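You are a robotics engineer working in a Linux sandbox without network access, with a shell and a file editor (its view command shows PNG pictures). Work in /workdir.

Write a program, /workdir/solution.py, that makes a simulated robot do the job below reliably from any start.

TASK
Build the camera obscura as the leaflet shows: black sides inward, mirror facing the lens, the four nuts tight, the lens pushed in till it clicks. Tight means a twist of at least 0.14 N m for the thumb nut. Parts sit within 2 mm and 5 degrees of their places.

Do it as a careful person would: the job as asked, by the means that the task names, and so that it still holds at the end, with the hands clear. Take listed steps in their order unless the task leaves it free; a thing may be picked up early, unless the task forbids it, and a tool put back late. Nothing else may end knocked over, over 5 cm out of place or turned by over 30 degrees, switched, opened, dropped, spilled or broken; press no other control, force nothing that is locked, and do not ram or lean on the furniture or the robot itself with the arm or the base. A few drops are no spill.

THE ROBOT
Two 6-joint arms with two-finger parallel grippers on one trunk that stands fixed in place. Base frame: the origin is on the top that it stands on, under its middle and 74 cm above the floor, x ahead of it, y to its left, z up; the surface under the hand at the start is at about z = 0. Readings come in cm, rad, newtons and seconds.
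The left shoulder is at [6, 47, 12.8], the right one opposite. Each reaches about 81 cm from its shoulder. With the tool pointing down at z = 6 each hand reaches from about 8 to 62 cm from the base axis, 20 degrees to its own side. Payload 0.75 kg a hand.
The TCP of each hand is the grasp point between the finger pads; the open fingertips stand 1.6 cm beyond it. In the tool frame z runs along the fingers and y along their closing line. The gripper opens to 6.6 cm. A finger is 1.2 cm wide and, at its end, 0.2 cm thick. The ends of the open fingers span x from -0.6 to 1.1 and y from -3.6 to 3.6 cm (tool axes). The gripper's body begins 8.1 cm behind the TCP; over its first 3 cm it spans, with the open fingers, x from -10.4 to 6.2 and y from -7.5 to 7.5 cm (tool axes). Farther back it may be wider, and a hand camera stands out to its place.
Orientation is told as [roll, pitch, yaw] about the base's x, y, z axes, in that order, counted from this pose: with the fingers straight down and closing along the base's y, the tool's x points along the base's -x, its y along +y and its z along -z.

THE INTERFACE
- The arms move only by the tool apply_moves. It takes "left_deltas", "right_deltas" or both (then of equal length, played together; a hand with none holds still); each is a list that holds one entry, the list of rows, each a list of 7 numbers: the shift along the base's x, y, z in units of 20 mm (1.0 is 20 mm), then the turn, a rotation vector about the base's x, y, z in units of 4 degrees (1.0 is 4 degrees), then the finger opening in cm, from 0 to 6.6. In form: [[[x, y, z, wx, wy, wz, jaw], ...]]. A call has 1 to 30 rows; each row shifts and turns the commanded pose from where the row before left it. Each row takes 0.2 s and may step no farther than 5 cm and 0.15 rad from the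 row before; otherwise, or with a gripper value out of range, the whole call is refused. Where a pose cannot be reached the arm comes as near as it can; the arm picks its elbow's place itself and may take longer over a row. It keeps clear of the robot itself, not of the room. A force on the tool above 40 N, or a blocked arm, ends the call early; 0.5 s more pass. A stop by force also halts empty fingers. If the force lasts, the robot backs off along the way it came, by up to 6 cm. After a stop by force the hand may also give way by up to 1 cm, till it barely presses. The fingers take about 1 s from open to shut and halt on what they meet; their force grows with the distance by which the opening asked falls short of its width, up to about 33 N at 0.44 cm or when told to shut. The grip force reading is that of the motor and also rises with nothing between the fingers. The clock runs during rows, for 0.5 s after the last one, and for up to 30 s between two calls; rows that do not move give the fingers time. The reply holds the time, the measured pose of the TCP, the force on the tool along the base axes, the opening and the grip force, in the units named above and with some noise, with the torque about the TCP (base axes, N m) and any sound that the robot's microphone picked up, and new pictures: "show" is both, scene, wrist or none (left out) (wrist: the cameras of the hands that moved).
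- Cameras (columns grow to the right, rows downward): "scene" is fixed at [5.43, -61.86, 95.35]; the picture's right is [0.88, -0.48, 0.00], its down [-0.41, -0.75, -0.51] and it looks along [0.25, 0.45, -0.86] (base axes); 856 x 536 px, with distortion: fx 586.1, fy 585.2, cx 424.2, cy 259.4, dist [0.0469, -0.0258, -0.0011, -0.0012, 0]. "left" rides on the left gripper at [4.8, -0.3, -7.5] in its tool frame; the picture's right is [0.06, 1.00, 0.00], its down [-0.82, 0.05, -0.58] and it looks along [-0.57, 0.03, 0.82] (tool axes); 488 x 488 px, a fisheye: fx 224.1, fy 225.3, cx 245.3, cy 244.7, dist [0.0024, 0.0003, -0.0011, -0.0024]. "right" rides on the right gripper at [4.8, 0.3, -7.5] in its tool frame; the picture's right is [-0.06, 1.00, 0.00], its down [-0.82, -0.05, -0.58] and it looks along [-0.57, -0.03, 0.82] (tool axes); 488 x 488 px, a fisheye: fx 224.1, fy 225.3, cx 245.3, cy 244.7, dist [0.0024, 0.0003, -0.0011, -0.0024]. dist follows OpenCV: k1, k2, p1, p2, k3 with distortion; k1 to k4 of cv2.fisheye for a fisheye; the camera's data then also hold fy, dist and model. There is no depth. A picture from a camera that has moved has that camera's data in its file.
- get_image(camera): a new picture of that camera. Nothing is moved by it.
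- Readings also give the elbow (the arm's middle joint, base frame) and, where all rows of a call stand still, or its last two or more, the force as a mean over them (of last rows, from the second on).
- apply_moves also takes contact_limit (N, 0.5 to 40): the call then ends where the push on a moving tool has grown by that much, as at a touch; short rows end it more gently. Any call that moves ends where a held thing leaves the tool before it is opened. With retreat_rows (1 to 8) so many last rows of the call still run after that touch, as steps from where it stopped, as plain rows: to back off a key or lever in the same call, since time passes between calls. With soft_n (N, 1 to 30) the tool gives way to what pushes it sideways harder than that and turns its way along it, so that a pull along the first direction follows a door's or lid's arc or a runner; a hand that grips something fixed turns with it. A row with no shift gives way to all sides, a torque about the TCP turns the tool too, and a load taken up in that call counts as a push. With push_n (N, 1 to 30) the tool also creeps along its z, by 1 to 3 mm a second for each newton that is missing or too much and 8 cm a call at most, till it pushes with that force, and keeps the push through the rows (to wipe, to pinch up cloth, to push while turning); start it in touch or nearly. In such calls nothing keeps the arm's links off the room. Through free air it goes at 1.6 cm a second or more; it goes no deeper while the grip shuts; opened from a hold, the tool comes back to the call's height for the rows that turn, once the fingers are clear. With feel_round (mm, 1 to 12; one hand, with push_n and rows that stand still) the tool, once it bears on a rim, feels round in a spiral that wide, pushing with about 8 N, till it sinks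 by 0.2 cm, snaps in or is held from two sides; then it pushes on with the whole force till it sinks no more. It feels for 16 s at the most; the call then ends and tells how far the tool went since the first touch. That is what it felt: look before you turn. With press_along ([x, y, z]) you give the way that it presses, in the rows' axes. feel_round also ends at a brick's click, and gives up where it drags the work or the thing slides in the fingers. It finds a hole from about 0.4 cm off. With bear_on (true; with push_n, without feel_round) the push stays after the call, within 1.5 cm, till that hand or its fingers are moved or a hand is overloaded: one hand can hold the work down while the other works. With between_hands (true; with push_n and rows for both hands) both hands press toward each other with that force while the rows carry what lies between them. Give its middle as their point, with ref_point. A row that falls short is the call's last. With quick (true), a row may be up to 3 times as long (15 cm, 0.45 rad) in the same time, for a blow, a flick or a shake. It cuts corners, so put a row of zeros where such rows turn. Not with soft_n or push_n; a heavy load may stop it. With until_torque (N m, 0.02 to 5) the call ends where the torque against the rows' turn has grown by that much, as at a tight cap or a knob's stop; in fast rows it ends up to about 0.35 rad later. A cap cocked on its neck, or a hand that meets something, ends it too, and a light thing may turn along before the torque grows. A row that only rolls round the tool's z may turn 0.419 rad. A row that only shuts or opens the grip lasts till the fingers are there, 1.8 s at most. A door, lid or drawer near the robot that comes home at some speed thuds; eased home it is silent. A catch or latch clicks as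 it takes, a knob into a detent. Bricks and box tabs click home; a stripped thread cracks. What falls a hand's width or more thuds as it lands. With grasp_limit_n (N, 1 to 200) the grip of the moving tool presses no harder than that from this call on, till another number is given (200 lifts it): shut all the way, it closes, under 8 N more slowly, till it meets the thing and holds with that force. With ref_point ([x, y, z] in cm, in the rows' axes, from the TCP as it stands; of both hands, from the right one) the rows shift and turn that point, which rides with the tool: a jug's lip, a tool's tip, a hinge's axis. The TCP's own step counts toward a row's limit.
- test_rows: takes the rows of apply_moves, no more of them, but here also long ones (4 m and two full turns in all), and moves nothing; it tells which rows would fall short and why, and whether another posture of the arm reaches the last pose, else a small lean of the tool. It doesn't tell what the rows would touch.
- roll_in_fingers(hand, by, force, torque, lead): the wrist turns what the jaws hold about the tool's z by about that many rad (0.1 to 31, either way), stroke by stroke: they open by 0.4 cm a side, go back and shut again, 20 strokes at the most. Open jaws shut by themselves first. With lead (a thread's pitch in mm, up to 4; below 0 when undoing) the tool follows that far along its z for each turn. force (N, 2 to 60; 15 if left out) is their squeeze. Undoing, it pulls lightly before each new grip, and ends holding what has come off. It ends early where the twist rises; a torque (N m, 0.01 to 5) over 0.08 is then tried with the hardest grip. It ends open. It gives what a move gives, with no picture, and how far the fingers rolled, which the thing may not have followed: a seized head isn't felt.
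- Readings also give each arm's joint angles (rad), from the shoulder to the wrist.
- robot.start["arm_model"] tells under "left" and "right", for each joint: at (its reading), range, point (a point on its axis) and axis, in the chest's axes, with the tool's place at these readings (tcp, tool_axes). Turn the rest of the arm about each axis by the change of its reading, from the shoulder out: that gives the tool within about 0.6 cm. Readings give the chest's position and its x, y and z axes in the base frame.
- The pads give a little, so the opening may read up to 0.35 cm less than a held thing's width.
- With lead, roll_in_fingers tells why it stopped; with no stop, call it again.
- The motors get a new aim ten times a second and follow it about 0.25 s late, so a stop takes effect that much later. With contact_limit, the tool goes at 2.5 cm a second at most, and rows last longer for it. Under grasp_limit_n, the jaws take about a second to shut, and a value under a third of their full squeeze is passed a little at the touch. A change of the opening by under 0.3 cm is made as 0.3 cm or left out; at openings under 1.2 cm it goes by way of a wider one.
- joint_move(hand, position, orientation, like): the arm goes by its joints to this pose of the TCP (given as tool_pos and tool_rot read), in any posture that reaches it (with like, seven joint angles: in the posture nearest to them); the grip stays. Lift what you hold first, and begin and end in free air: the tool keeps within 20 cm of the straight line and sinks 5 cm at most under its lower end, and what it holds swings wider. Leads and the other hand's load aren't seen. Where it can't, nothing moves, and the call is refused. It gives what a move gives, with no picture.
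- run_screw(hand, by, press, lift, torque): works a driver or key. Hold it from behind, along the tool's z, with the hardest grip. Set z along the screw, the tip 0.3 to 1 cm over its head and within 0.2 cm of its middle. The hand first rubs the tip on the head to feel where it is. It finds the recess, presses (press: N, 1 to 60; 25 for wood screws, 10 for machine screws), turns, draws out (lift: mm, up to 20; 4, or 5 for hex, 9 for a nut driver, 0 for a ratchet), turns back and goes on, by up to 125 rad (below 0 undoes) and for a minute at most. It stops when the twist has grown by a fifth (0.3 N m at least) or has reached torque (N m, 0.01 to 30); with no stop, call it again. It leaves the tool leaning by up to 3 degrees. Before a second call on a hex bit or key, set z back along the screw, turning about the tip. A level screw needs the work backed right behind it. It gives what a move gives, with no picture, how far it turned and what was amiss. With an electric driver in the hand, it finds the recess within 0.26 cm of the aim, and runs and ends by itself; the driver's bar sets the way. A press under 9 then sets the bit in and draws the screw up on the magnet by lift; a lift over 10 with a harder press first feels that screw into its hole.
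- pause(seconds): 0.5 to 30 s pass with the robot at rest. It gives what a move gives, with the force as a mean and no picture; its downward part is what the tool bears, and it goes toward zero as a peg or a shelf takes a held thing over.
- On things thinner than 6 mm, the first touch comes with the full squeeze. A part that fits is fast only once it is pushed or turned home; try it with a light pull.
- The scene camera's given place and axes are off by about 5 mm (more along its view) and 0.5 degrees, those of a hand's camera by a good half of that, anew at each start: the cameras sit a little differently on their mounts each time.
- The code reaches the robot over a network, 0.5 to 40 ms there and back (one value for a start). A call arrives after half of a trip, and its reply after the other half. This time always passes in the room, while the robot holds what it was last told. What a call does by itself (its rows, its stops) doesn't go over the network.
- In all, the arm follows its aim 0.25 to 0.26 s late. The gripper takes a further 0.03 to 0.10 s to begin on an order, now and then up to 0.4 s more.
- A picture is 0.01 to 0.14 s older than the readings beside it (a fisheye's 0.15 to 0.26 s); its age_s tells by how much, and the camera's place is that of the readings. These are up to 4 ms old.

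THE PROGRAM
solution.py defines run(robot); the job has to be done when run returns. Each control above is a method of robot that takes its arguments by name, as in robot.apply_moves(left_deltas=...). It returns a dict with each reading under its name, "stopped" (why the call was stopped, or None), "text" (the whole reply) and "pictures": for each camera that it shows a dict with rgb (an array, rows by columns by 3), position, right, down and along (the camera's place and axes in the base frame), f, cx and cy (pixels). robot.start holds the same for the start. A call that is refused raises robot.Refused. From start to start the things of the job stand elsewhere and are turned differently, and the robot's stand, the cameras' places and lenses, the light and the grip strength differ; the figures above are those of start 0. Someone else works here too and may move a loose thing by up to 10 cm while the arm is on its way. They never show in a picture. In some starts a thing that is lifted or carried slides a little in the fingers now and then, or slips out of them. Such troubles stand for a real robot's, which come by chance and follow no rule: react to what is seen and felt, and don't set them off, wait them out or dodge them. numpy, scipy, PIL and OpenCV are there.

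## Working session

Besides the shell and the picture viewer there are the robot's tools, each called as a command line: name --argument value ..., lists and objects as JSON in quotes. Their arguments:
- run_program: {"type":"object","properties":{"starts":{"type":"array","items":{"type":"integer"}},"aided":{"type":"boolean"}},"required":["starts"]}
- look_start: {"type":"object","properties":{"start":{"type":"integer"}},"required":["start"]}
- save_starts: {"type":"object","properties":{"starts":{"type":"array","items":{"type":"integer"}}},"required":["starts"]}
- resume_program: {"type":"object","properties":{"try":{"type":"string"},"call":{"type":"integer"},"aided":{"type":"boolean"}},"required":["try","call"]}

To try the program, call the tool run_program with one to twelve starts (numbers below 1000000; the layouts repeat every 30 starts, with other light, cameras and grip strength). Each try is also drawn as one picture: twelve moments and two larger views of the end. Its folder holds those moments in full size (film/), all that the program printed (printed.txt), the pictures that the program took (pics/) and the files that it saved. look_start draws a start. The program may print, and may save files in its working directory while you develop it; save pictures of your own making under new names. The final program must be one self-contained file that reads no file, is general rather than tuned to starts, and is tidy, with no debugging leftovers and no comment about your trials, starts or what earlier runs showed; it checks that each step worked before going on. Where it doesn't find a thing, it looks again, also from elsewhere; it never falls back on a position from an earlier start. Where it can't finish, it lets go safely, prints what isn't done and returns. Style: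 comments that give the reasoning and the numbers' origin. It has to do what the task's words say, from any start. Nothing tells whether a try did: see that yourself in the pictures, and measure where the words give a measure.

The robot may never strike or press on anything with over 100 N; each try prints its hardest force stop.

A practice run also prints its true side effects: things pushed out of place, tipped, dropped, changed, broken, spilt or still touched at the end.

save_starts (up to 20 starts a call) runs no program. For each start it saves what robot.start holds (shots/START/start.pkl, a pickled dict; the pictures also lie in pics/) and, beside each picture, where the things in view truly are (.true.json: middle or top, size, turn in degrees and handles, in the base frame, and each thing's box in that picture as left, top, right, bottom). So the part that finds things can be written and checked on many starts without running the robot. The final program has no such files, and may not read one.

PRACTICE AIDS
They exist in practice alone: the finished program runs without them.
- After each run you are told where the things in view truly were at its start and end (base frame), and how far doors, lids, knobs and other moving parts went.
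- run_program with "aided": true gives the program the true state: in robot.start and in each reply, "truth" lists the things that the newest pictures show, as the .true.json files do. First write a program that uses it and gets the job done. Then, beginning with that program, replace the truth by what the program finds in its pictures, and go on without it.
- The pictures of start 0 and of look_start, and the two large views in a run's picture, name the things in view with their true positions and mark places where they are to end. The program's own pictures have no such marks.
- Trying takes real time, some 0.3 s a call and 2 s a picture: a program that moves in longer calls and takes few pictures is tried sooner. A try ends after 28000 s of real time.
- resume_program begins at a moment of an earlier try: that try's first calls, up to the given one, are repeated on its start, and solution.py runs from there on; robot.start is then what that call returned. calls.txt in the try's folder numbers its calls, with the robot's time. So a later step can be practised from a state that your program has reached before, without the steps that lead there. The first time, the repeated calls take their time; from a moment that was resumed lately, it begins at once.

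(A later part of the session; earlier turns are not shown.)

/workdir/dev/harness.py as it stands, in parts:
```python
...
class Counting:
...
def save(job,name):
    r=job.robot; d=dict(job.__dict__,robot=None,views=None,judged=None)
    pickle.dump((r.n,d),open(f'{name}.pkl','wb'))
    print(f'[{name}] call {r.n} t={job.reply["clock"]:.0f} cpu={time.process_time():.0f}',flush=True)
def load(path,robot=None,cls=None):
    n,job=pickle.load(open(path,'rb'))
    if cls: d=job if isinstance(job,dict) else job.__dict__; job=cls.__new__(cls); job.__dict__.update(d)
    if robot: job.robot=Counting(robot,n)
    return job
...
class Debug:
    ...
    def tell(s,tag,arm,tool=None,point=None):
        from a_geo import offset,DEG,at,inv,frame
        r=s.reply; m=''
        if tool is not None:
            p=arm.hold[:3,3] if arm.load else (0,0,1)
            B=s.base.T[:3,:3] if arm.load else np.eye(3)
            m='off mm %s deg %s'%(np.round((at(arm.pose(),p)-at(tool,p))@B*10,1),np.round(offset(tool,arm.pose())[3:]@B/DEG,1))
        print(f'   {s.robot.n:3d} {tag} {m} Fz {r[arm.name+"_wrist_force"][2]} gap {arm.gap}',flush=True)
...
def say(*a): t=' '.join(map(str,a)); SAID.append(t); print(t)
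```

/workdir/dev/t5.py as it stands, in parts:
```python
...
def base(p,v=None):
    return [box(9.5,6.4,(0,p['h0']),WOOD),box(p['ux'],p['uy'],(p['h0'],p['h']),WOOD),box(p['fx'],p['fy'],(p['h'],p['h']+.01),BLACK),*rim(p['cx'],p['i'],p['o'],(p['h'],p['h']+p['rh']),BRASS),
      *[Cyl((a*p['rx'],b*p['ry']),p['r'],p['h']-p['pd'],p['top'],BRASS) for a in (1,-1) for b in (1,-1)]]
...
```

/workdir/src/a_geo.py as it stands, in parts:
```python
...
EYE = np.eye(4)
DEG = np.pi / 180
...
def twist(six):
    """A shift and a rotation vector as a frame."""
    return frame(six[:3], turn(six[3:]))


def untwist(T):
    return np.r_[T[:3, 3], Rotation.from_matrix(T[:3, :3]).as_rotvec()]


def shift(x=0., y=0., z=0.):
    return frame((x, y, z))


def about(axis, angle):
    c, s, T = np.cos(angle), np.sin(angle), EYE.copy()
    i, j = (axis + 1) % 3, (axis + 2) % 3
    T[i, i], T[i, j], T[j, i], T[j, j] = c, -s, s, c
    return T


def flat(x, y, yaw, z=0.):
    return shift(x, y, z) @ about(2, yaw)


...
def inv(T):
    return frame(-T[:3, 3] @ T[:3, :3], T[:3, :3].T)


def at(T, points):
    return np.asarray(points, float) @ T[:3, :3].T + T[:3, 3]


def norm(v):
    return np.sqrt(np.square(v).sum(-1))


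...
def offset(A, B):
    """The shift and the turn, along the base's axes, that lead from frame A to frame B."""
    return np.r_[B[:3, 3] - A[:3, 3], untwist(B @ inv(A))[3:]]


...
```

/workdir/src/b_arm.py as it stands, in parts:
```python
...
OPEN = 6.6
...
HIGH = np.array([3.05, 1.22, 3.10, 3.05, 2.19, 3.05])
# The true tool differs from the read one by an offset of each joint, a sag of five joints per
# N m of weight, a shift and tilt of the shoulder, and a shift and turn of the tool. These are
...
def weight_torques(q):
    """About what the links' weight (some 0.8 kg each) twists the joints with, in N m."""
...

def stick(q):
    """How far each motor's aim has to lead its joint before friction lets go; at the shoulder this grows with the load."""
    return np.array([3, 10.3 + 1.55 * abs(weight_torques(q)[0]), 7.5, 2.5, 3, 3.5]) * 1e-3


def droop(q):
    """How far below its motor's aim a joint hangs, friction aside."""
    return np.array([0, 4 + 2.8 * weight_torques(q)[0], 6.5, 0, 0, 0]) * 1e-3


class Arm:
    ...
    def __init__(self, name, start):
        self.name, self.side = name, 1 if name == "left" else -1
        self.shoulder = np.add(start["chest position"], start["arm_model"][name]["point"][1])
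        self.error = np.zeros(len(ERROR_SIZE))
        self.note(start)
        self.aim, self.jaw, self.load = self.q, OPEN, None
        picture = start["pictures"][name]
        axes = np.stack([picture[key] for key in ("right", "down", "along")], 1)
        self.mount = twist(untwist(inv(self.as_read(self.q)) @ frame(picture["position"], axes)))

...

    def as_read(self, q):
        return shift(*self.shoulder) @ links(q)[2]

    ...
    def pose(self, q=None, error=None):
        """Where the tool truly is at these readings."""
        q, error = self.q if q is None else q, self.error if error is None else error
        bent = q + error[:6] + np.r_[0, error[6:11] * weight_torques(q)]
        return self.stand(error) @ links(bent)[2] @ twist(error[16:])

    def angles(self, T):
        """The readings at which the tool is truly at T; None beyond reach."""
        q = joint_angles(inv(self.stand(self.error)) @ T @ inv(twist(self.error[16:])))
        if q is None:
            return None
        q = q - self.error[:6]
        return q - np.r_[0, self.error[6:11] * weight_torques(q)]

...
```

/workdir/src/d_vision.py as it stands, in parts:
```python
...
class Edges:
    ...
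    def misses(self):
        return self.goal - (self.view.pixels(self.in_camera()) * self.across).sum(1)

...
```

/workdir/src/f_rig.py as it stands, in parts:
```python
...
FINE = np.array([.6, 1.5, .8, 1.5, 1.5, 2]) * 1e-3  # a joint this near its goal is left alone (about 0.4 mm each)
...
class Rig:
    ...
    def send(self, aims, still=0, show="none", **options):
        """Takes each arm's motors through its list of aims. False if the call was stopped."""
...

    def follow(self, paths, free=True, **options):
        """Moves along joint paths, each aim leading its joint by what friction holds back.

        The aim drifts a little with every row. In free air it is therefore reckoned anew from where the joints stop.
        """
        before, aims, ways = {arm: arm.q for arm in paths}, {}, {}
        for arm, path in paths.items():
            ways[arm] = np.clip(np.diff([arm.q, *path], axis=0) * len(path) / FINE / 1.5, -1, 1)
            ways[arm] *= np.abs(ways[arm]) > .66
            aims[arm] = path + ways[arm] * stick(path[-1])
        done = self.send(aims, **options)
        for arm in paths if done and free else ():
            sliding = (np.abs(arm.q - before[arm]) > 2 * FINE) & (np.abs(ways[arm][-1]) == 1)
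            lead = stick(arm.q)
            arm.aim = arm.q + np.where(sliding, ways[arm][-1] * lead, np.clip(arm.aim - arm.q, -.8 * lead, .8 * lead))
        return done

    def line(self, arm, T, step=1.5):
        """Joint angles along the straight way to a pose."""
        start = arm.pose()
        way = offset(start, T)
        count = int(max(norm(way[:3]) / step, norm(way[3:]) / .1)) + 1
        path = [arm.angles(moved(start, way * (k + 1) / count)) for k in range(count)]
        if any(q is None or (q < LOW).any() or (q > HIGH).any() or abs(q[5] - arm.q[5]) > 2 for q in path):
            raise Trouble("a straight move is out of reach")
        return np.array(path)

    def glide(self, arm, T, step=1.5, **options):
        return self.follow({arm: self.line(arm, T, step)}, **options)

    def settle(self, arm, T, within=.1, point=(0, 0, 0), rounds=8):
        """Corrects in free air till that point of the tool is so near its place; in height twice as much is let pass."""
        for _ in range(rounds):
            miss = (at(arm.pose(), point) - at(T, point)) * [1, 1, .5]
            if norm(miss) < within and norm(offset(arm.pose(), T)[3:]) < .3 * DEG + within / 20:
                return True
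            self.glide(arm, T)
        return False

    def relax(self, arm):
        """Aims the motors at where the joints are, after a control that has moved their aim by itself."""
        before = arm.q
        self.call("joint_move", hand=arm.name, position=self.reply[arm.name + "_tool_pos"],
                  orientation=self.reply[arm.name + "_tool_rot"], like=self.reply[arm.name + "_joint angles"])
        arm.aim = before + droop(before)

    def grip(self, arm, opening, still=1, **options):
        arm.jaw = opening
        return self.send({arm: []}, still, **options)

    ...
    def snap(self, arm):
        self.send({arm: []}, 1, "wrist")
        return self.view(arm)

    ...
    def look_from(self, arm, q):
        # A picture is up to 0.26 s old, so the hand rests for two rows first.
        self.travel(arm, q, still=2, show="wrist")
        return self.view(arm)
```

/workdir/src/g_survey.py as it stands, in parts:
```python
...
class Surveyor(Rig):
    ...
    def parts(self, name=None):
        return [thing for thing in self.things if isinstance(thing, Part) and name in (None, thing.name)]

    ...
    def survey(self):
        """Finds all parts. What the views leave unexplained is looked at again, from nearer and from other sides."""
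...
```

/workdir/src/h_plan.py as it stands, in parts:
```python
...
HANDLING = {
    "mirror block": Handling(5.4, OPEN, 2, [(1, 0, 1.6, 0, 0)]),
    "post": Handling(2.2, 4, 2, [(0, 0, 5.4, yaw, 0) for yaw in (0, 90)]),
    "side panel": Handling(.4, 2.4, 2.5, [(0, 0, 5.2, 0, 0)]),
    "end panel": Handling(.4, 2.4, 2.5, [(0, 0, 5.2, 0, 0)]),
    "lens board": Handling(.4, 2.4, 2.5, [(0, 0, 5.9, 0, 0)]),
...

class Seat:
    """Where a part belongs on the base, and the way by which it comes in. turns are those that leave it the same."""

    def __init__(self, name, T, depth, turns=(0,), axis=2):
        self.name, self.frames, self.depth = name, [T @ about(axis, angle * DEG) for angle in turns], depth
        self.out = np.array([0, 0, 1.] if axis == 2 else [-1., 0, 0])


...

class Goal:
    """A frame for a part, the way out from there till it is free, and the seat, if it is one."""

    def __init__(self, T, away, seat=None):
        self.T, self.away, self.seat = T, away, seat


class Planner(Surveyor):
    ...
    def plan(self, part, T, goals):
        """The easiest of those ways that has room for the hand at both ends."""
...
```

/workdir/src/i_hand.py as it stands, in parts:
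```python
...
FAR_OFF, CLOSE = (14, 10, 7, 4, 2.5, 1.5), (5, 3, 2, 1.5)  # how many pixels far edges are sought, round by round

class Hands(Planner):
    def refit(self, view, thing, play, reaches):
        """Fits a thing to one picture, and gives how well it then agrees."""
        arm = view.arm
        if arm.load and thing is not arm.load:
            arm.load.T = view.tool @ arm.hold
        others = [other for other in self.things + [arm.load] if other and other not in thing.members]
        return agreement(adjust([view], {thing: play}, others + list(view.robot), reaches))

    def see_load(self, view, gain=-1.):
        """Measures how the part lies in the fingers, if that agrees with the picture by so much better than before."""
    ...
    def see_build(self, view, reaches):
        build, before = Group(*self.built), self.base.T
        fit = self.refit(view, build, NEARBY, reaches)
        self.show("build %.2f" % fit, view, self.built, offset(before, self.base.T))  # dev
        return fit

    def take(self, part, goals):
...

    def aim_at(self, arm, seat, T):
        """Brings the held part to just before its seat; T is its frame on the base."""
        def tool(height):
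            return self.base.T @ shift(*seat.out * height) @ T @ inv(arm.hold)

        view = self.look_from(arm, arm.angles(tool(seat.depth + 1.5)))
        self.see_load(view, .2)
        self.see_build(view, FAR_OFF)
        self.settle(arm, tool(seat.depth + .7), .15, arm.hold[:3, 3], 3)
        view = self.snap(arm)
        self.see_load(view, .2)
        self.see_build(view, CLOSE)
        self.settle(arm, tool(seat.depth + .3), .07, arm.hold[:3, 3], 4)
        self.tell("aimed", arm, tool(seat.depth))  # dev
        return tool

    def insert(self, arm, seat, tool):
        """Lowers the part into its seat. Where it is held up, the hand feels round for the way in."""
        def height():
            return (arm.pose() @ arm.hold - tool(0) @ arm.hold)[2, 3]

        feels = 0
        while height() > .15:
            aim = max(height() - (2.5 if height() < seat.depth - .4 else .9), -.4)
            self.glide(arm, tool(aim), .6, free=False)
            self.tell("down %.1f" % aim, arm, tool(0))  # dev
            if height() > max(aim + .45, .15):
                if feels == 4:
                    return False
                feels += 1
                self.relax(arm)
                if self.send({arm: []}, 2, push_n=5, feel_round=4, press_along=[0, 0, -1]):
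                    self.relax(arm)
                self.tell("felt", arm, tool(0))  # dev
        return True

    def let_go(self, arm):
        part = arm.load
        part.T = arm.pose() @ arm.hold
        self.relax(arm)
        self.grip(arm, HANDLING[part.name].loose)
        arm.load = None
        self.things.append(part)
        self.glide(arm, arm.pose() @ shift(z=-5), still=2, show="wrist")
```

```bash
cd /workdir; cat runs/025*/log.txt
```

```text
25 40 l 0 1 down mean [-0.8  0.   0.3  0.3  2.7] sd [0.5 0.4 0.4 0.1 0.6] up mean [ 0.9 -0.3 -0.2  0.2 -4.1] sd [0.4 0.7 0.8 0.2 0.6]
25 40 r 0 1 down mean [ 0.5 -0.1  1.1  0.3  3.9] sd [0.7 0.4 0.6 0.1 0.7] up mean [-0.5  0.2 -0.8  0.3 -4.6] sd [0.6 0.4 0.6 0.2 0.9]
25 40 l 0 0 down mean [-0.5 -0.3 -0.4  0.2  3. ] sd [0.7 0.4 0.6 0.1 0.5] up mean [ 0.7 -0.2 -0.8  0.2 -3.2] sd [0.4 0.6 0.4 0.1 0.9]
25 40 r 0 0 down mean [ 0.9 -0.1 -0.3  0.4  3.5] sd [0.7 0.5 0.8 0.1 0.5] up mean [-0.1 -0.1 -1.6  0.2 -4.6] sd [0.6 0.4 0.8 0.1 0.5]
25 40 l 1 0 down mean [0.7 0.3 0.4 0.2 3. ] sd [0.6 0.3 0.7 0.1 0.5] up mean [ 1.7  0.   0.3  0.2 -3.8] sd [0.3 0.2 0.5 0.  0.4]
25 40 r 1 0 down mean [-0.4  0.1  0.6  0.5  3. ] sd [0.6 0.2 0.7 0.1 0.3] up mean [-1.5  0.  -0.9  0.8 -4.5] sd [0.5 0.5 0.5 0.1 0.3]
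25 40 l 1 1 down mean [-0.7 -0.1  0.   0.3  2.8] sd [0.8 0.4 1.  0.2 0.4] up mean [ 0.9  0.1  0.1  0.3 -3.8] sd [0.7 0.5 0.5 0.1 0.5]
25 40 r 1 1 down mean [ 0.8 -0.2  1.1  0.3  2.9] sd [0.3 0.4 1.  0.1 0.3] up mean [-0.7 -0.  -1.   0.2 -4.1] sd [0.4 0.5 0.4 0.1 0.9]
30 22 l 0 1 down mean [-1.  -0.1  0.1  0.3  2.8] sd [0.7 0.8 1.  0.1 0.8] up mean [ 0.7  0.2  0.1  0.3 -3.7] sd [0.5 0.5 1.4 0.1 0.6]
30 22 r 0 1 down mean [ 0.2 -0.2 -0.4  0.3  3. ] sd [0.7 0.6 1.6 0.1 0.9] up mean [-0.4  0.1 -0.1  0.3 -3.8] sd [0.8 0.5 1.4 0.2 1.4]
30 22 l 0 0 down mean [0.8 0.3 1.  0.2 2.5] sd [0.7 0.4 1.  0.1 0.7] up mean [ 1.8 -0.   0.8  0.3 -3.6] sd [0.6 0.6 0.4 0.1 1. ]
30 22 r 0 0 down mean [1.8 0.3 2.4 0.3 3.3] sd [0.3 0.4 0.9 0.1 0.6] up mean [ 0.6  0.3  1.6  0.2 -2.8] sd [1.2 0.4 0.8 0.1 1.5]
30 22 l 1 0 down mean [-0.2  0.3 -0.8  0.2  2. ] sd [0.5 0.2 1.  0.1 0.8] up mean [ 0.9  0.3 -0.4  0.2 -3.6] sd [0.4 0.3 0.7 0.1 0.6]
30 22 r 1 0 down mean [-1.2 -0.6 -0.8  0.2  2.5] sd [0.5 0.5 0.6 0.  0.7] up mean [-2.1 -0.6 -1.4  0.4 -4.2] sd [0.5 0.7 1.  0.1 0.4]
30 22 l 1 1 down mean [-0.8  0.2  0.2  0.4  2.4] sd [0.6 0.6 0.9 0.2 0.5] up mean [ 0.8 -0.1 -0.5  0.3 -3.4] sd [0.4 0.5 0.7 0.1 0.5]
30 22 r 1 1 down mean [ 0.8 -0.1  0.9  0.2  3. ] sd [0.3 0.4 0.7 0.1 0.6] up mean [-0.6 -0.3 -0.6  0.3 -4. ] sd [0.6 0.4 0.7 0.1 0.5]
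36 16 l 0 1 down mean [-0.9  0.1 -0.3  0.2  2.6] sd [1.1 0.9 1.4 0.1 0.5] up mean [ 1.1 -0.1  0.3  0.3 -3.4] sd [0.6 0.8 1.8 0.1 0.8]
36 16 r 0 1 down mean [ 0.5  0.4 -0.   0.1  3.3] sd [0.7 1.  0.8 0.1 0.6] up mean [-0.5 -0.2  0.1  0.2 -4.4] sd [0.5 1.3 1.  0.1 0.7]
36 16 l 0 0 down mean [0.3 0.3 1.6 0.2 2.5] sd [0.6 0.6 0.8 0.1 0.9] up mean [ 1.2 -0.2  1.1  0.3 -3.2] sd [1.  0.7 1.5 0.1 1.4]
36 16 r 0 0 down mean [ 0.1 -0.   0.   0.2  2.6] sd [0.3 0.5 0.7 0.1 1.1] up mean [-0.4 -0.3 -0.5  0.2 -3.6] sd [0.4 0.6 0.9 0.1 1.1]
36 16 l 1 0 down mean [ 1.  -0.3  2.2  0.5  2.2] sd [0.7 0.2 1.  0.1 0.4] up mean [ 1.9 -0.3  3.3  0.5 -3.7] sd [0.4 0.5 0.8 0.1 0.3]
36 16 r 1 0 down mean [0.9 0.3 0.6 0.3 2.6] sd [0.3 0.2 0.6 0.1 0.3] up mean [-0.3  0.5  0.3  0.1 -3.9] sd [0.4 0.6 0.6 0.1 0.4]
36 16 l 1 1 down mean [-0.4  0.1  0.4  0.4  2.4] sd [0.4 0.7 1.2 0.2 0.7] up mean [ 0.6 -0.1 -0.1  0.3 -3. ] sd [0.7 0.4 1.4 0.1 0.2]
36 16 r 1 1 down mean [ 0.3 -0.1  0.3  0.6  2.5] sd [0.5 0.6 1.2 0.2 0.5] up mean [-0.5  0.1 -0.1  0.3 -3.4] sd [0.5 0.7 1.4 0.1 1.2]
40 12 l 0 1 down mean [-1.   0.1 -0.7  0.3  2. ] sd [0.8 1.  1.7 0.2 1.2] up mean [ 1.   0.1  0.1  0.3 -3.9] sd [0.8 0.7 1.8 0.1 0.8]
40 12 r 0 1 down mean [ 0.3 -0.2  0.1  0.4  2.6] sd [0.8 1.  1.2 0.1 1.7] up mean [ 0.1  0.4 -0.3  0.5 -2.8] sd [1.2 1.1 2.5 0.2 2. ]
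40 12 l 0 0 down mean [-1.3 -1.   0.1  0.3  2.8] sd [0.4 0.6 1.1 0.1 0.8] up mean [-0.2 -0.8 -0.1  0.2 -3.7] sd [0.4 0.3 1.  0.1 1.8]
40 12 r 0 0 down mean [ 0.3 -0.1  1.9  0.4  2.7] sd [0.4 0.6 1.2 0.1 1.1] up mean [-0.6  0.  -0.8  0.2 -3.4] sd [0.5 0.4 0.6 0.1 0.7]
40 12 l 1 0 down mean [0.5 0.2 2.6 0.3 2.2] sd [0.5 0.5 0.9 0.2 1. ] up mean [ 1.7 -0.5  4.   0.3 -3. ] sd [0.5 0.6 0.9 0.2 0.6]
40 12 r 1 0 down mean [-0.5  0.2  0.2  0.4  2. ] sd [0.6 0.2 1.4 0.1 1.1] up mean [-1.1  0.3 -0.5  0.2 -4. ] sd [0.6 0.8 0.9 0.1 0.4]
40 12 l 1 1 down mean [-0.7 -0.1 -0.2  0.5  1.9] sd [0.7 0.7 0.5 0.1 0.5] up mean [ 0.5 -0.   0.6  0.4 -3. ] sd [0.5 1.  1.1 0.2 0.6]
40 12 r 1 1 down mean [0.6 0.1 1.3 0.2 2.5] sd [0.6 0.6 0.9 0.1 0.3] up mean [-0.5 -0.2 -1.   0.5 -3.8] sd [0.5 0.8 0.9 0.2 0.5]
```

```bash
cd /workdir
python - <<'E'
p='src/b_arm.py'; s=open(p).read()
old=s[s.index('def stick(q):'):s.index('def droop(q):')]
s=s.replace(old,'')
s=s.replace('''        self.aim, self.jaw, self.load = self.q, OPEN, None
''','''        self.aim, self.jaw, self.load = self.q, OPEN, None
        self.play, self.heading = PLAY.copy(), np.zeros(6)
''')
s=s.replace('''    def as_read(self, q):''','''    def stick(self, q):
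        """How far each motor's aim has to lead its joint before friction lets go; at the shoulder this grows with the load."""
        return self.play + np.array([0, 1.55e-3 * abs(weight_torques(q)[0]), 0, 0, 0, 0])

    def as_read(self, q):''')
s=s.replace('''# The true tool differs''','''PLAY = np.array([3, 10.3, 7.5, 2.5, 3, 3.5]) * 1e-3  # the joints' usual dead zones, either way; each arm learns its own
# The true tool differs''')
open(p,'w').write(s)

p='src/f_rig.py'; s=open(p).read()
old=s[s.index('    def follow(self'):s.index('    def line(self')]
new='''    def follow(self, paths, free=True, **options):
        """Moves along joint paths, each aim leading its joint by what friction holds back.

        The aim drifts a little with every row. In free air it is therefore reckoned anew from where the joints stop,
        and a joint that falls short after turning back shows that its dead zone is wider than thought.
        """
        before, aims, ways = {arm: arm.q for arm in paths}, {}, {}
        for arm, path in paths.items():
            ways[arm] = np.clip(np.diff([arm.q, *path], axis=0) * len(path) / FINE / 1.5, -1, 1)
            ways[arm] *= np.abs(ways[arm]) > .66
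            aims[arm] = path + ways[arm] * arm.stick(path[-1])
        done = self.send(aims, **options)
        for arm, path in paths.items():
            way, short = ways[arm][-1], path[-1] - arm.q
            sliding = (np.abs(arm.q - before[arm]) > FINE) & (np.abs(way) == 1) & done & free
            if len(path) < 4:
                arm.play = np.maximum(arm.play + .12 * sliding * (way == -arm.heading) * np.clip(short * way, -.008, .008), .001)
            arm.heading = np.where(sliding, way, arm.heading * (way == 0))
            if done and free:
                lead = arm.stick(arm.q)
                arm.aim = np.where(sliding, arm.aim - short * (1 if len(path) > 1 else .6), np.clip(arm.aim, arm.q - lead, arm.q + lead))
        return done

'''
s=s.replace(old,new)
s=s.replace('''    def settle(self''','''    def nudge(self, arm, T, point, **options):
        """A small move that brings this point of the tool to its place in pose T. The shoulder, by far the stickiest joint, rests."""
        joints, weight, here = [0, 2, 3, 4, 5], np.repeat([1, 6], 3), arm.pose() @ shift(*point)
        levers = np.array([offset(here, arm.pose(arm.q + step) @ shift(*point)) for step in 1e-5 * np.eye(6)[joints]]) / 1e-5
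        change = np.linalg.lstsq((levers * weight).T, offset(here, T @ shift(*point)) * weight, rcond=.02)[0]
        return self.follow({arm: np.array([arm.q + np.insert(change, 1, 0)])}, **options)

    def settle(self''')
old=s[s.index('        for _ in range(rounds):'):s.index('    def relax(self')]
new='''        for _ in range(rounds):
            miss = (at(arm.pose(), point) - at(T, point)) * [1, 1, .5]
            if norm(miss) < within and norm(offset(arm.pose(), T)[3:]) < .4 * DEG + within / 20:
                return True
            path = self.line(arm, T)
            if len(path) == 1 and abs(path[0, 1] - arm.q[1]) < .006:
                self.nudge(arm, T, point)
            else:
                self.follow({arm: path})
        return False

'''
s=s.replace(old,new)
open(p,'w').write(s)

p='src/h_plan.py'; s=open(p).read()
old=s[s.index('class Seat:'):s.index('class Goal:')]
new='''class Gate:
    """A rim on the way into a seat: the part's height when it rests on it, and how the part is held to pass it.

    ways are the shifts and turns of the part that it takes to miss, each of the size that just misses.
    """

    def __init__(self, level, ways, pose=EYE):
        self.level, self.ways, self.pose = level, np.array(ways), pose


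def sideways(play, axes=(0, 1), lever=None):
    """Ways to miss a hole with that much play; with the lever of its corners, also by turning."""
    return [play * np.eye(6)[axis] for axis in axes] + ([1.3 * play / lever * np.eye(6)[5]] if lever else [])


def grooves(half, tilt):
    """A panel goes in askew: one corner first and only half into its groove, then, pushed along, the other one.

    So each corner has to find its groove in one direction only.
    """
    askew, drop = about(1, tilt * DEG), half * np.sin(tilt * DEG)
    return [Gate(PANEL_HEIGHT + drop, sideways(.05, (1,)), shift(-.2) @ askew),
            Gate(PANEL_HEIGHT - drop, [[0, .025, 0, 0, 0, -.025 / half]], shift(.1) @ askew)]


class Seat:
    """Where a part belongs on the base, and the gates by which it comes in. turns are those that leave it the same."""

    def __init__(self, name, T, gates, turns=(0,), axis=2):
        self.name, self.frames, self.gates = name, [T @ about(axis, angle * DEG) for angle in turns], gates
        self.out, self.depth = np.array([0, 0, 1.] if axis == 2 else [-1., 0, 0]), gates[0].level


TOP = POCKET + 8  # of the posts and panels
DECK = TOP + .8  # of the top plate
# The leaflet's steps in their order; the seats of one step may be filled in any order.
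STEPS = [
    [Seat("mirror block", shift(WINDOW, 0, FLOOR), [Gate(.4, sideways(.07, lever=2.7))])],
    [Seat("post", flat(*place, yaw * DEG, POCKET), [Gate(ROD_TOP - POCKET, sideways(.1)), Gate(FLOOR - POCKET, sideways(.04))])
     for place, yaw in zip(RODS, (180, 90, 0, -90))],
    [Seat("side panel", flat(0, y, yaw * DEG, FLOOR), grooves(6.55, 3.5)) for y, yaw in ((-4.3, 0), (4.3, 180))],
    [Seat("end panel", flat(7.2, 0, 90 * DEG, FLOOR), grooves(3.65, 5.5))],
    [Seat("lens board", flat(-7.2, 0, -90 * DEG, FLOOR), grooves(3.65, 5.5))],
    [Seat("top plate", shift(z=TOP), [Gate(ROD_TOP - TOP, sideways(.08, lever=8.4))])],
    [Seat("nut", shift(*place, DECK), [Gate(ROD_TOP - DECK, sideways(.05))], range(0, 360, 30)) for place in RODS],
    [Seat("screen", shift(WINDOW, 0, DECK), [Gate(.52, sideways(.08, lever=2.9))], (0, 90, 180, 270))],
    [Seat("hood", shift(WINDOW, 0, DECK), [Gate(1.4, sideways(.4)), Gate(.52, sideways(.09, lever=3.3))])],
    [Seat("lens", shift(-8.4, 0, FLOOR + BORE), [Gate(1.18, sideways(.06, (1, 2)))], (0, 15, -15, 30, -30), axis=0)]]


'''
s=s.replace(old,new); open(p,'w').write(s)

p='src/i_hand.py'; s=open(p).read()
old=s[s.index('    def aim_at(self'):s.index('    def let_go(self')]
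new='''    def aim_at(self, arm, seat, T):
        """Brings the held part to just before its seat; T is its frame on the base."""
        def tool(height):
            return self.base.T @ shift(*seat.out * height) @ T @ seat.gates[0].pose @ inv(arm.hold)

        view = self.look_from(arm, arm.angles(tool(seat.depth + 1.8)))
        self.see_load(view, .2)
        self.see_build(view, FAR_OFF)
        self.settle(arm, tool(seat.depth + .9), .15, arm.hold[:3, 3], 3)
        view = self.snap(arm)
        self.see_load(view, .2)
        self.see_build(view, CLOSE)

'''
s=s.replace(old,new)
s=s.replace('''class Hands(Planner):''','''class Insertion:
    """Takes a held part through the gates of its seat.

    A part that slides over a rim would turn in the fingers, so it dabs instead: down till it is through or
    pushes a few newtons, up again, and down at the place that the misses so far leave likeliest.
    """

    def __init__(self, rig, arm, seat, T):
        self.rig, self.arm, self.seat, self.home = rig, arm, seat, rig.base.T @ T
        self.out, self.found, self.idle = rig.base.T[:3, :3] @ seat.out, np.zeros(6), []

    def tool(self, height, aside, pose):
        return shift(*self.out * height) @ self.home @ twist(self.found + aside) @ pose @ inv(self.arm.hold)

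    def where(self, pose=EYE):
        """The part's height, and how far it lies off its way."""
        T = self.arm.pose() @ self.arm.hold @ inv(pose)
        height = (T[:3, 3] - self.home[:3, 3]) @ self.out
        return height, untwist(inv(shift(*self.out * height) @ self.home) @ T) - self.found

    def force(self):
        return self.rig.reply[self.arm.name + "_wrist_force"] @ self.out

    def nudge(self, height, aside, pose, free=False):
        self.rig.nudge(self.arm, self.tool(height, aside, pose), self.arm.hold[:3, 3], free=free)

    def dab(self, aside, pose, floor):
        """Steps in till the part is past that height, or held up. Gives the height."""
        height = self.where(pose)[0]
        for _ in range(14):
            self.nudge(height - .22, aside, pose)
            height, push = self.where(pose)[0], self.force() - np.median(self.idle)
            self.rig.tell("   step h %.2f push %.1f" % (height, push), self.arm, self.tool(height, 0, pose))  # dev
            if push > 3 or height < floor:
                break
        return height

    def pass_gate(self, gate):
        arm, ways = self.arm, gate.ways
        # The pictures leave about 0.7 mm and 0.4 degrees of doubt, now and then much more.
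        doubt = np.repeat([.07, .4 * DEG], 3) * np.random.default_rng(0).standard_t(4, (600, 6))
        measure = np.linalg.pinv((ways * [1, 1, 1, 5, 5, 5]).T) * [1, 1, 1, 5, 5, 5]
        guesses = doubt @ measure.T
        near = np.exp(-.4 * np.square(guesses[:, None] - guesses).sum(2))
        dabs, lead, through = [], np.zeros(6), gate.level - .3
        for count in range(12 * len(ways) + 6):
            belief = np.ones(len(guesses))
            for height, landed in dabs:
                hit = 1 / (1 + np.abs(guesses - landed).max(1) ** 6)
                belief *= .02 + hit if height < through else 1 - .9 * hit
            aside = guesses[np.argmax(near @ belief)] @ ways * bool(dabs)
            rim = max(dabs, key=lambda dab: dab[0])[0] if dabs else gate.level + .1
            if count % 6 == 0:
                self.rig.settle(arm, self.tool(rim + .45, aside + lead, gate.pose), .2, arm.hold[:3, 3], 3)
            else:
                self.nudge(rim + .45, aside + lead, gate.pose, True)
            self.nudge(rim + .2, aside + lead, gate.pose, True)
            self.idle.append(self.force())
            self.rig.tell("  hover %.2f" % self.where(gate.pose)[0], arm, self.tool(0, aside, gate.pose))  # dev
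            height = self.dab(aside + lead, gate.pose, through)
            off = self.where(gate.pose)[1]
            print("  gate %.1f dab %d h %.2f want" % (gate.level, count, height), (measure @ aside).round(1), "landed", (measure @ off).round(1))  # dev
            if height < through:
                self.found += .7 * (measure @ off) @ ways
                self.count = count + 1  # dev
                return True
            dabs.append((height, measure @ off))
            through = min(max(height for height, _ in dabs), gate.level + .3) - .27
            lead[:3] += .4 * (aside - off)[:3]
        return False

    def slide(self, height, pose):
        """Goes on to that height, slowly enough to stop at a jam. False if it is held up."""
        for _ in range(6):
            now = self.where(pose)[0]
            if now < height + .25:
                return True
            self.rig.glide(self.arm, self.tool(max(height, now - 3), 0, pose), .3, contact_limit=10)
            self.rig.tell("   slid h %.2f" % self.where(pose)[0], self.arm, self.tool(self.where(pose)[0], 0, pose))  # dev
        return False

    def run(self):
        self.counts = []  # dev
        for gate in self.seat.gates:
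            if not (self.slide(gate.level + .7, gate.pose) and self.pass_gate(gate)):
                return False
            self.counts.append(self.count)  # dev
        return self.slide(.5, EYE) and self.dab(0, EYE, -.4) < .3


class Hands(Planner):''')
s=s.replace('''        self.relax(arm)
        self.grip(arm, HANDLING''','''        self.grip(arm, HANDLING''')
open(p,'w').write(s)
E
cat > solution.py <<'E'
import os; os.environ['OPENBLAS_NUM_THREADS']='1'
import sys; sys.path.insert(0,'/workdir/dev')
from harness import *
from i_hand import *
class J(Hands,Debug): pass
@quiet
def run(robot):
    job=J(Counting(robot)); job.survey(); job.built=[job.base]; save(job,'survey')
    for n,step in enumerate(STEPS[:5]):
        seats=list(step)
        while seats:
            goals=job.goals(seats)
            part=min([p for p in job.parts(seats[0].name) if p not in job.built],key=lambda p:job.plan(p,p.T,goals)[0])
            arm,goal=job.take(part,goals); seat=goal.seat
            T=min(seat.frames,key=lambda F:norm(offset(job.base.T@F,goal.T)[3:]))
            job.aim_at(arm,seat,T)
            ins=Insertion(job,arm,seat,T); ok=ins.run()
            say(part.name[:4],arm.name[0],ok,ins.counts,'h %.2f'%ins.where()[0],job.robot.n)
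            if not ok: return
            job.let_go(arm); part.T=job.base.T@T; job.built.append(part); seats.remove(seat)
            print('play',job.left.play*1e3,job.right.play*1e3)
        save(job,'step%d'%n)
E
```

```text
(no output)
```

run_program --starts '[11,18,24]'

```text
start 11: the program ran to its end; ended at 204 s after 92 calls; force stops 0; side effects: obscura post2 is still touched; picture: runs/026_start11/film.png
truly, at the start (base frame, cm): camera base middle [25.6, 3.8, 5.5], turned -9.0 degrees; mirror block middle [18.1, -28.9, 3.1], turned -91.0 degrees; grooved post middle [47.3, 5.7, 4.0], turned -33.0 degrees; grooved post middle [47.2, 30.7, 4.0], turned -141.0 degrees; grooved post middle [8.3, 9.7, 4.0], turned 28.0 degrees; grooved post middle [11.2, 26.6, 4.0], turned -64.0 degrees; side panel middle [25.8, 25.3, 4.6], turned -97.0 degrees; side panel middle [35.2, 22.5, 4.6], turned -82.0 degrees; end panel middle [37.2, 37.5, 4.6], turned -81.0 degrees; lens board middle [20.4, 37.7, 4.6], turned -102.0 degrees; top plate middle [33.4, -25.9, 1.4], turned -177.0 degrees; frosted screen middle [44.7, -40.1, 0.7], turned 22.0 degrees; viewing hood middle [48.3, -7.8, 2.8], turned -98.0 degrees; thumb nut middle [44.9, -17.2, 0.6], turned -105.0 degrees; thumb nut middle [13.2, -15.7, 0.6], turned -120.0 degrees; thumb nut middle [24.2, -12.7, 0.6], turned -24.0 degrees
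truly, at the end (base frame, cm): camera base middle [25.6, 3.8, 5.5], turned -9.0 degrees; mirror block middle [27.7, 3.5, 5.1], turned -9.0 degrees; grooved post middle [47.3, 5.7, 4.0], turned -33.0 degrees; grooved post middle [47.2, 30.7, 4.0], turned -141.0 degrees; grooved post middle [17.9, 0.8, 14.3], turned -9.0 degrees; grooved post middle [11.2, 26.6, 4.0], turned -64.0 degrees; side panel middle [25.8, 25.3, 4.6], turned -97.0 degrees; side panel middle [35.2, 22.5, 4.6], turned -82.0 degrees; end panel middle [37.2, 37.5, 4.6], turned -81.0 degrees; lens board middle [20.4, 37.7, 4.6], turned -102.0 degrees; top plate middle [33.4, -25.9, 1.4], turned -177.0 degrees; frosted screen middle [44.7, -40.1, 0.7], turned 22.0 degrees; viewing hood middle [48.3, -7.8, 2.8], turned -98.0 degrees; thumb nut middle [13.2, -15.7, 0.6], turned -120.0 degrees; thumb nut middle [24.2, -12.7, 0.6], turned -24.0 degrees; thumb nut middle [41.1, 5.9, 0.6], turned -57.0 degrees
mirr r True [2] h 0.21 69
post l False [1] h 9.00 92

start 18: the program ran to its end; ended at 478 s after 479 calls; force stops 0; side effects: obscura mirror is still touched; picture: runs/026_start18/film.png
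truly, at the start (base frame, cm): camera base middle [20.2, 9.3, 5.5], turned 1.0 degrees; mirror block middle [19.4, -30.7, 3.1], turned -88.0 degrees; grooved post middle [41.1, 26.8, 4.0], turned 87.0 degrees; grooved post middle [46.3, 30.2, 4.0], turned -71.0 degrees; grooved post middle [46.5, 44.5, 4.0], turned -107.0 degrees; grooved post middle [33.3, 31.2, 4.0], turned 92.0 degrees; side panel middle [21.8, 28.5, 4.6], turned -94.0 degrees; side panel middle [32.7, 20.5, 4.6], turned -88.0 degrees; end panel middle [28.3, 39.6, 4.6], turned -52.0 degrees; lens board middle [10.4, 32.5, 4.6], turned -120.0 degrees; top plate middle [26.2, -11.3, 1.4], turned 12.0 degrees; frosted screen middle [60.4, -32.4, 0.7], turned -169.0 degrees; viewing hood middle [44.1, -20.1, 2.8], turned 72.0 degrees; thumb nut middle [32.9, 50.7, 0.6], turned 65.0 degrees; thumb nut middle [38.9, 1.6, 0.6], turned -131.0 degrees; thumb nut middle [37.3, 10.8, 0.6], turned 77.0 degrees
truly, at the end (base frame, cm): camera base middle [20.2, 9.2, 5.5], turned 0.0 degrees; mirror block middle [23.0, 9.2, 5.7], turned 0.0 degrees; grooved post middle [41.1, 26.8, 4.0], turned 87.0 degrees; grooved post middle [46.3, 30.2, 4.0], turned -71.0 degrees; grooved post middle [46.5, 44.5, 4.0], turned -107.0 degrees; grooved post middle [33.3, 31.2, 4.0], turned 92.0 degrees; side panel middle [21.8, 28.5, 4.6], turned -94.0 degrees; side panel middle [32.7, 20.5, 4.6], turned -88.0 degrees; end panel middle [28.3, 39.6, 4.6], turned -52.0 degrees; lens board middle [10.4, 32.5, 4.6], turned -120.0 degrees; top plate middle [26.2, -11.3, 1.4], turned 12.0 degrees; frosted screen middle [60.4, -32.4, 0.7], turned -169.0 degrees; viewing hood middle [44.1, -20.1, 2.8], turned 72.0 degrees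; thumb nut middle [32.9, 50.7, 0.6], turned 65.0 degrees; thumb nut middle [38.9, 1.6, 0.6], turned -131.0 degrees; thumb nut middle [40.5, 19.1, 0.6], turned 87.0 degrees
mirr r False [] h 1.03 479

start 24: the program ran to its end; ended at 207 s after 64 calls; force stops 0; side effects: obscura mirror is still touched; picture: runs/026_start24/film.png
truly, at the start (base frame, cm): camera base middle [17.8, -8.7, 5.5], turned -102.0 degrees; mirror block middle [27.6, -45.2, 3.1], turned -94.0 degrees; grooved post middle [26.8, 5.2, 4.0], turned 148.0 degrees; grooved post middle [36.1, -16.0, 4.0], turned 80.0 degrees; grooved post middle [13.9, 19.2, 4.0], turned -11.0 degrees; grooved post middle [35.9, 9.7, 4.0], turned -45.0 degrees; side panel middle [7.9, 9.7, 4.6], turned -60.0 degrees; side panel middle [18.5, 13.3, 4.6], turned -90.0 degrees; end panel middle [26.6, 17.8, 4.6], turned -88.0 degrees; lens board middle [6.7, 29.8, 4.6], turned -56.0 degrees; top plate middle [21.8, -31.9, 1.4], turned -165.0 degrees; frosted screen middle [-4.3, -29.0, 0.7], turned -68.0 degrees; viewing hood middle [22.8, -59.9, 2.8], turned -81.0 degrees; thumb nut middle [37.3, -22.9, 0.6], turned 71.0 degrees; thumb nut middle [-1.7, -21.6, 0.6], turned 85.0 degrees; thumb nut middle [30.9, -19.6, 0.6], turned -100.0 degrees
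truly, at the end (base frame, cm): camera base middle [17.8, -8.7, 5.5], turned -102.0 degrees; mirror block middle [17.4, -10.7, 5.2], turned -102.0 degrees; grooved post middle [26.8, 5.2, 4.0], turned 148.0 degrees; grooved post middle [36.1, -16.0, 4.0], turned 80.0 degrees; grooved post middle [13.9, 19.2, 4.0], turned -11.0 degrees; grooved post middle [35.9, 9.7, 4.0], turned -45.0 degrees; side panel middle [7.9, 9.7, 4.6], turned -60.0 degrees; side panel middle [18.5, 13.3, 4.6], turned -90.0 degrees; end panel middle [26.6, 17.8, 4.6], turned -88.0 degrees; lens board middle [6.7, 29.8, 4.6], turned -56.0 degrees; top plate middle [21.8, -31.9, 1.4], turned -165.0 degrees; frosted screen middle [-4.3, -29.0, 0.7], turned -68.0 degrees; viewing hood middle [22.8, -59.9, 2.8], turned -81.0 degrees; thumb nut middle [3.1, -9.7, 0.6], turned 68.0 degrees; thumb nut middle [37.3, -22.9, 0.6], turned 71.0 degrees; thumb nut middle [-1.7, -21.6, 0.6], turned 85.0 degrees
mirr r False [5] h 0.40 64
```

```bash
cd /workdir; cut -c1-150 runs/026_start11/log.txt | tail -75
```

```text
    25 part 0.76 mm [ 0.3 -0.1  0.4] deg [-0.   0.  -0.2]
    28 at grasp off mm [ 0.6  0.2 -0. ] deg [-0.3  0.3  0.3] Fz -3.4 gap 6.6
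    29 shut off mm [0.7 0.1 0.5] deg [-0.3  0.3 -0.2] Fz -0.9 gap 5.31
    30 hold 0.30 0.64 mm [-0.8  0.2 -0.2] deg [-0.1  2.9 -0.5]
    31 hold 0.20 0.82 mm [-1.  -0.2 -0.7] deg [0.  5.4 0.3]
    31 build 0.72 mm [-0.3 -1.2  1.3] deg [-0.2  0.3 -0.1]
    35 hold 0.01 0.00 mm [ 0.3 -0.4  2.6] deg [  0.1 -14.6  -0.1]
    35 build 0.68 mm [ 0.2 -0.4 -0.1] deg [-0.1  0.1 -0.1]
    36    slid h 1.14 off mm [ 0.3 -0.   0. ] deg [ 0.2 -0.2 -0.2] Fz -0.2 gap 5.31
    37   hover 0.87 off mm [0.8 1.2 8.7] deg [ 0.5  0.  -0. ] Fz 5.4 gap 5.33
    38    step h 0.82 push 0.2 off mm [1.1 1.  0. ] deg [ 0.6 -0.   0.1] Fz 5.6 gap 5.31
    39    step h 0.72 push -0.5 off mm [1.4 0.7 0. ] deg [ 0.6 -0.1 -0. ] Fz 4.9 gap 5.31
    40    step h 0.59 push -0.2 off mm [2.3 0.8 0. ] deg [ 0.7 -0.4 -0. ] Fz 5.2 gap 5.31
    41    step h 0.53 push 0.1 off mm [ 2.2  0.7 -0. ] deg [ 0.9 -0.4  0.3] Fz 5.5 gap 5.31
    42    step h 0.53 push 2.0 off mm [ 2.1  0.7 -0. ] deg [ 0.9 -0.4  0.4] Fz 7.4 gap 5.31
    43    step h 0.53 push -1.2 off mm [ 2.   0.6 -0. ] deg [ 1.  -0.4  0.5] Fz 4.2 gap 5.31
    44    step h 0.53 push -2.3 off mm [ 1.9  0.6 -0. ] deg [ 1.  -0.4  0.5] Fz 3.1 gap 5.31
    45    step h 0.53 push -3.1 off mm [ 1.9  0.6 -0. ] deg [ 1.  -0.4  0.5] Fz 2.3 gap 5.31
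    46    step h 0.53 push -3.2 off mm [1.9 0.5 0. ] deg [ 1.  -0.4  0.5] Fz 2.2 gap 5.31
    47    step h 0.52 push 1.1 off mm [1.4 0.4 0. ] deg [ 1.2 -0.4  0.6] Fz 6.5 gap 5.31
    48    step h 0.51 push 1.4 off mm [ 1.2  0.4 -0. ] deg [ 1.3 -0.4  0.6] Fz 6.8 gap 5.31
    49    step h 0.51 push 1.2 off mm [1.2 0.4 0. ] deg [ 1.3 -0.4  0.7] Fz 6.6 gap 5.31
    50    step h 0.51 push -0.5 off mm [1.2 0.4 0. ] deg [ 1.3 -0.4  0.7] Fz 4.9 gap 5.31
    51    step h 0.51 push 0.7 off mm [1.2 0.4 0. ] deg [ 1.3 -0.4  0.7] Fz 6.1 gap 5.31
  gate 0.4 dab 0 h 0.51 want [0. 0. 0.] landed [1.7 0.6 0.3]
    53   hover 0.53 off mm [-0.8  0.3  5.3] deg [ 1.3 -0.1  0.6] Fz 4.8 gap 5.33
    54    step h 0.34 push -0.4 off mm [-0.2 -0.1 -0. ] deg [ 1.4 -0.2  0.4] Fz 4.7 gap 5.31
    55    step h 0.22 push 0.5 off mm [ 0.1 -0.1  0. ] deg [ 1.5 -0.3  0.5] Fz 5.6 gap 5.31
  gate 0.4 dab 1 h 0.22 want [-0.3  0.  -0. ] landed [ 0.2 -0.1  0.3]
    56    step h 0.19 push -0.8 off mm [-0.2  0.  -0. ] deg [1.5 0.1 0.6] Fz 4.3 gap 5.31
    57    step h 0.18 push -0.1 off mm [-0.1  0.1 -0. ] deg [1.6 0.1 0.6] Fz 5.0 gap 5.31
    58    step h 0.18 push 1.0 off mm [ 0.  0. -0.] deg [ 1.7 -0.   0.6] Fz 6.1 gap 5.31
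    59    step h 0.19 push 1.7 off mm [-0.  0.  0.] deg [ 1.8 -0.1  0.6] Fz 6.8 gap 5.31
    60    step h 0.19 push -0.2 off mm [-0.  0.  0.] deg [ 1.8 -0.1  0.6] Fz 4.9 gap 5.31
    61    step h 0.19 push 0.1 off mm [-0.   0.1 -0. ] deg [ 2.  -0.1  0.7] Fz 5.2 gap 5.31
    62    step h 0.19 push 1.3 off mm [ 0.   0.1 -0. ] deg [ 2.2 -0.1  0.6] Fz 6.4 gap 5.31
    63    step h 0.19 push 1.6 off mm [ 0.   0.1 -0. ] deg [ 2.2 -0.1  0.6] Fz 6.7 gap 5.31
    64    step h 0.19 push 0.6 off mm [ 0.   0.1 -0. ] deg [ 2.2 -0.1  0.6] Fz 5.7 gap 5.31
    65    step h 0.19 push 0.3 off mm [ 0.   0.1 -0. ] deg [ 2.2 -0.1  0.7] Fz 5.4 gap 5.31
    66    step h 0.20 push 0.7 off mm [ 0.   0.1 -0. ] deg [ 2.4 -0.2  0.6] Fz 5.8 gap 5.31
    67    step h 0.20 push 0.7 off mm [ 0.   0.2 -0. ] deg [ 2.4 -0.2  0.7] Fz 5.8 gap 5.31
    68    step h 0.20 push 0.0 off mm [ 0.1  0.1 -0. ] deg [ 2.4 -0.2  0.5] Fz 5.1 gap 5.31
    69    step h 0.21 push 0.4 off mm [ 0.1  0.2 -0. ] deg [ 2.6 -0.2  0.6] Fz 5.5 gap 5.31
mirr r True [2] h 0.21 69
play [ 3.  10.3  7.5  2.5  3.   3.5] [ 2.63 10.47  7.47  2.79  2.25  3.97]
[step0] call 71 t=170 cpu=54
    73 part 0.77 0.62 0.53 0.68 mm [0.1 1.7 0.3] deg [-0.   0.  -0.4]
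  take post left cost 0.0 lean 0
    75 part 0.76 0.62 0.54 0.66 mm [0.3 0.1 0.1] deg [-0.1  0.   0.2]
    76 at grasp off mm [-0.3  0.7  0.3] deg [ 0.2  0.1 -0.2] Fz 2.5 gap 4.0
    77 shut off mm [-0.4  1.3 -1.3] deg [ 0.1  0.1 -0.2] Fz 7.4 gap 2.15
    78 hold 0.48 0.71 mm [ 0.4  0.2 -0.9] deg [ 0.9 -0.  -0.2]
    79 hold 0.63 0.64 mm [ 0.2  0.  -0.2] deg [0.  0.  0.1]
    79 build 0.70 mm [-0.6  3.2 -1.4] deg [-0.  -0.2  0.1]
    81 hold 0.60 0.60 mm [ 0.3 -0.  -0.3] deg [ 0.3  0.5 -0. ]
    81 build 0.70 mm [-0.2 -0.3 -0. ] deg [-0.  -0.1 -0. ]
    82   hover 10.05 off mm [  1.1  -0.2 100.5] deg [ 0.1  0.  -0. ] Fz 2.6 gap 2.15
    83    step h 9.93 push 0.4 off mm [0.5 0.1 0. ] deg [ 0.1  0.  -0. ] Fz 3.0 gap 2.15
    84    step h 9.66 push 0.5 off mm [0.1 0.6 0. ] deg [0.2 0.2 0.1] Fz 3.1 gap 2.15
    85    step h 9.54 push -0.0 off mm [0.6 0.2 0. ] deg [0.1 0.  0.1] Fz 2.6 gap 2.15
    86    step h 9.26 push -0.0 off mm [-0.1  0.6  0. ] deg [ 0.2  0.2 -0.1] Fz 2.6 gap 2.15
  gate 9.6 dab 0 h 9.26 want [0. 0.] landed [-0.1  0.6]
   stop: ["stopped in row 4 (left hand): the force on the tool changed by as much as was asked; the commanded pose now lies on the row's line, as far 
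    87    slid h 8.94 off mm [-0.2 -0.9  0. ] deg [-0.7 -0.1 -0.2] Fz -4.1 gap 2.15
   stop: ["stopped in row 5 (left hand): the force on the tool changed by as much as was asked; the commanded pose now lies on the row's line, as far 
    88    slid h 9.07 off mm [-0.3 -0.7  0. ] deg [-0.7 -0.1  0.1] Fz -5.1 gap 2.15
   stop: ["stopped in row 5 (left hand): the force on the tool changed by as much as was asked; the commanded pose now lies on the row's line, as far 
    89    slid h 9.06 off mm [ 0.8 -0.8  0. ] deg [-0.8 -0.4  0.2] Fz -4.6 gap 2.15
   stop: ["stopped in row 5 (left hand): the force on the tool changed by as much as was asked; the commanded pose now lies on the row's line, as far 
    90    slid h 9.04 off mm [ 0.7 -0.7  0. ] deg [-0.7 -0.4  0.1] Fz -4.5 gap 2.15
   stop: ["stopped in row 5 (left hand): the force on the tool changed by as much as was asked; the commanded pose now lies on the row's line, as far 
    91    slid h 8.99 off mm [ 0.2 -0.5  0. ] deg [-0.8 -0.5  0.1] Fz -4.5 gap 2.15
   stop: ["stopped in row 6 (left hand): the force on the tool changed by as much as was asked; the commanded pose now lies on the row's line, as far 
    92    slid h 9.00 off mm [ 0.7 -0.9  0. ] deg [-1.  -0.3  0.1] Fz -4.8 gap 2.15
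post l False [1] h 9.00 92
```

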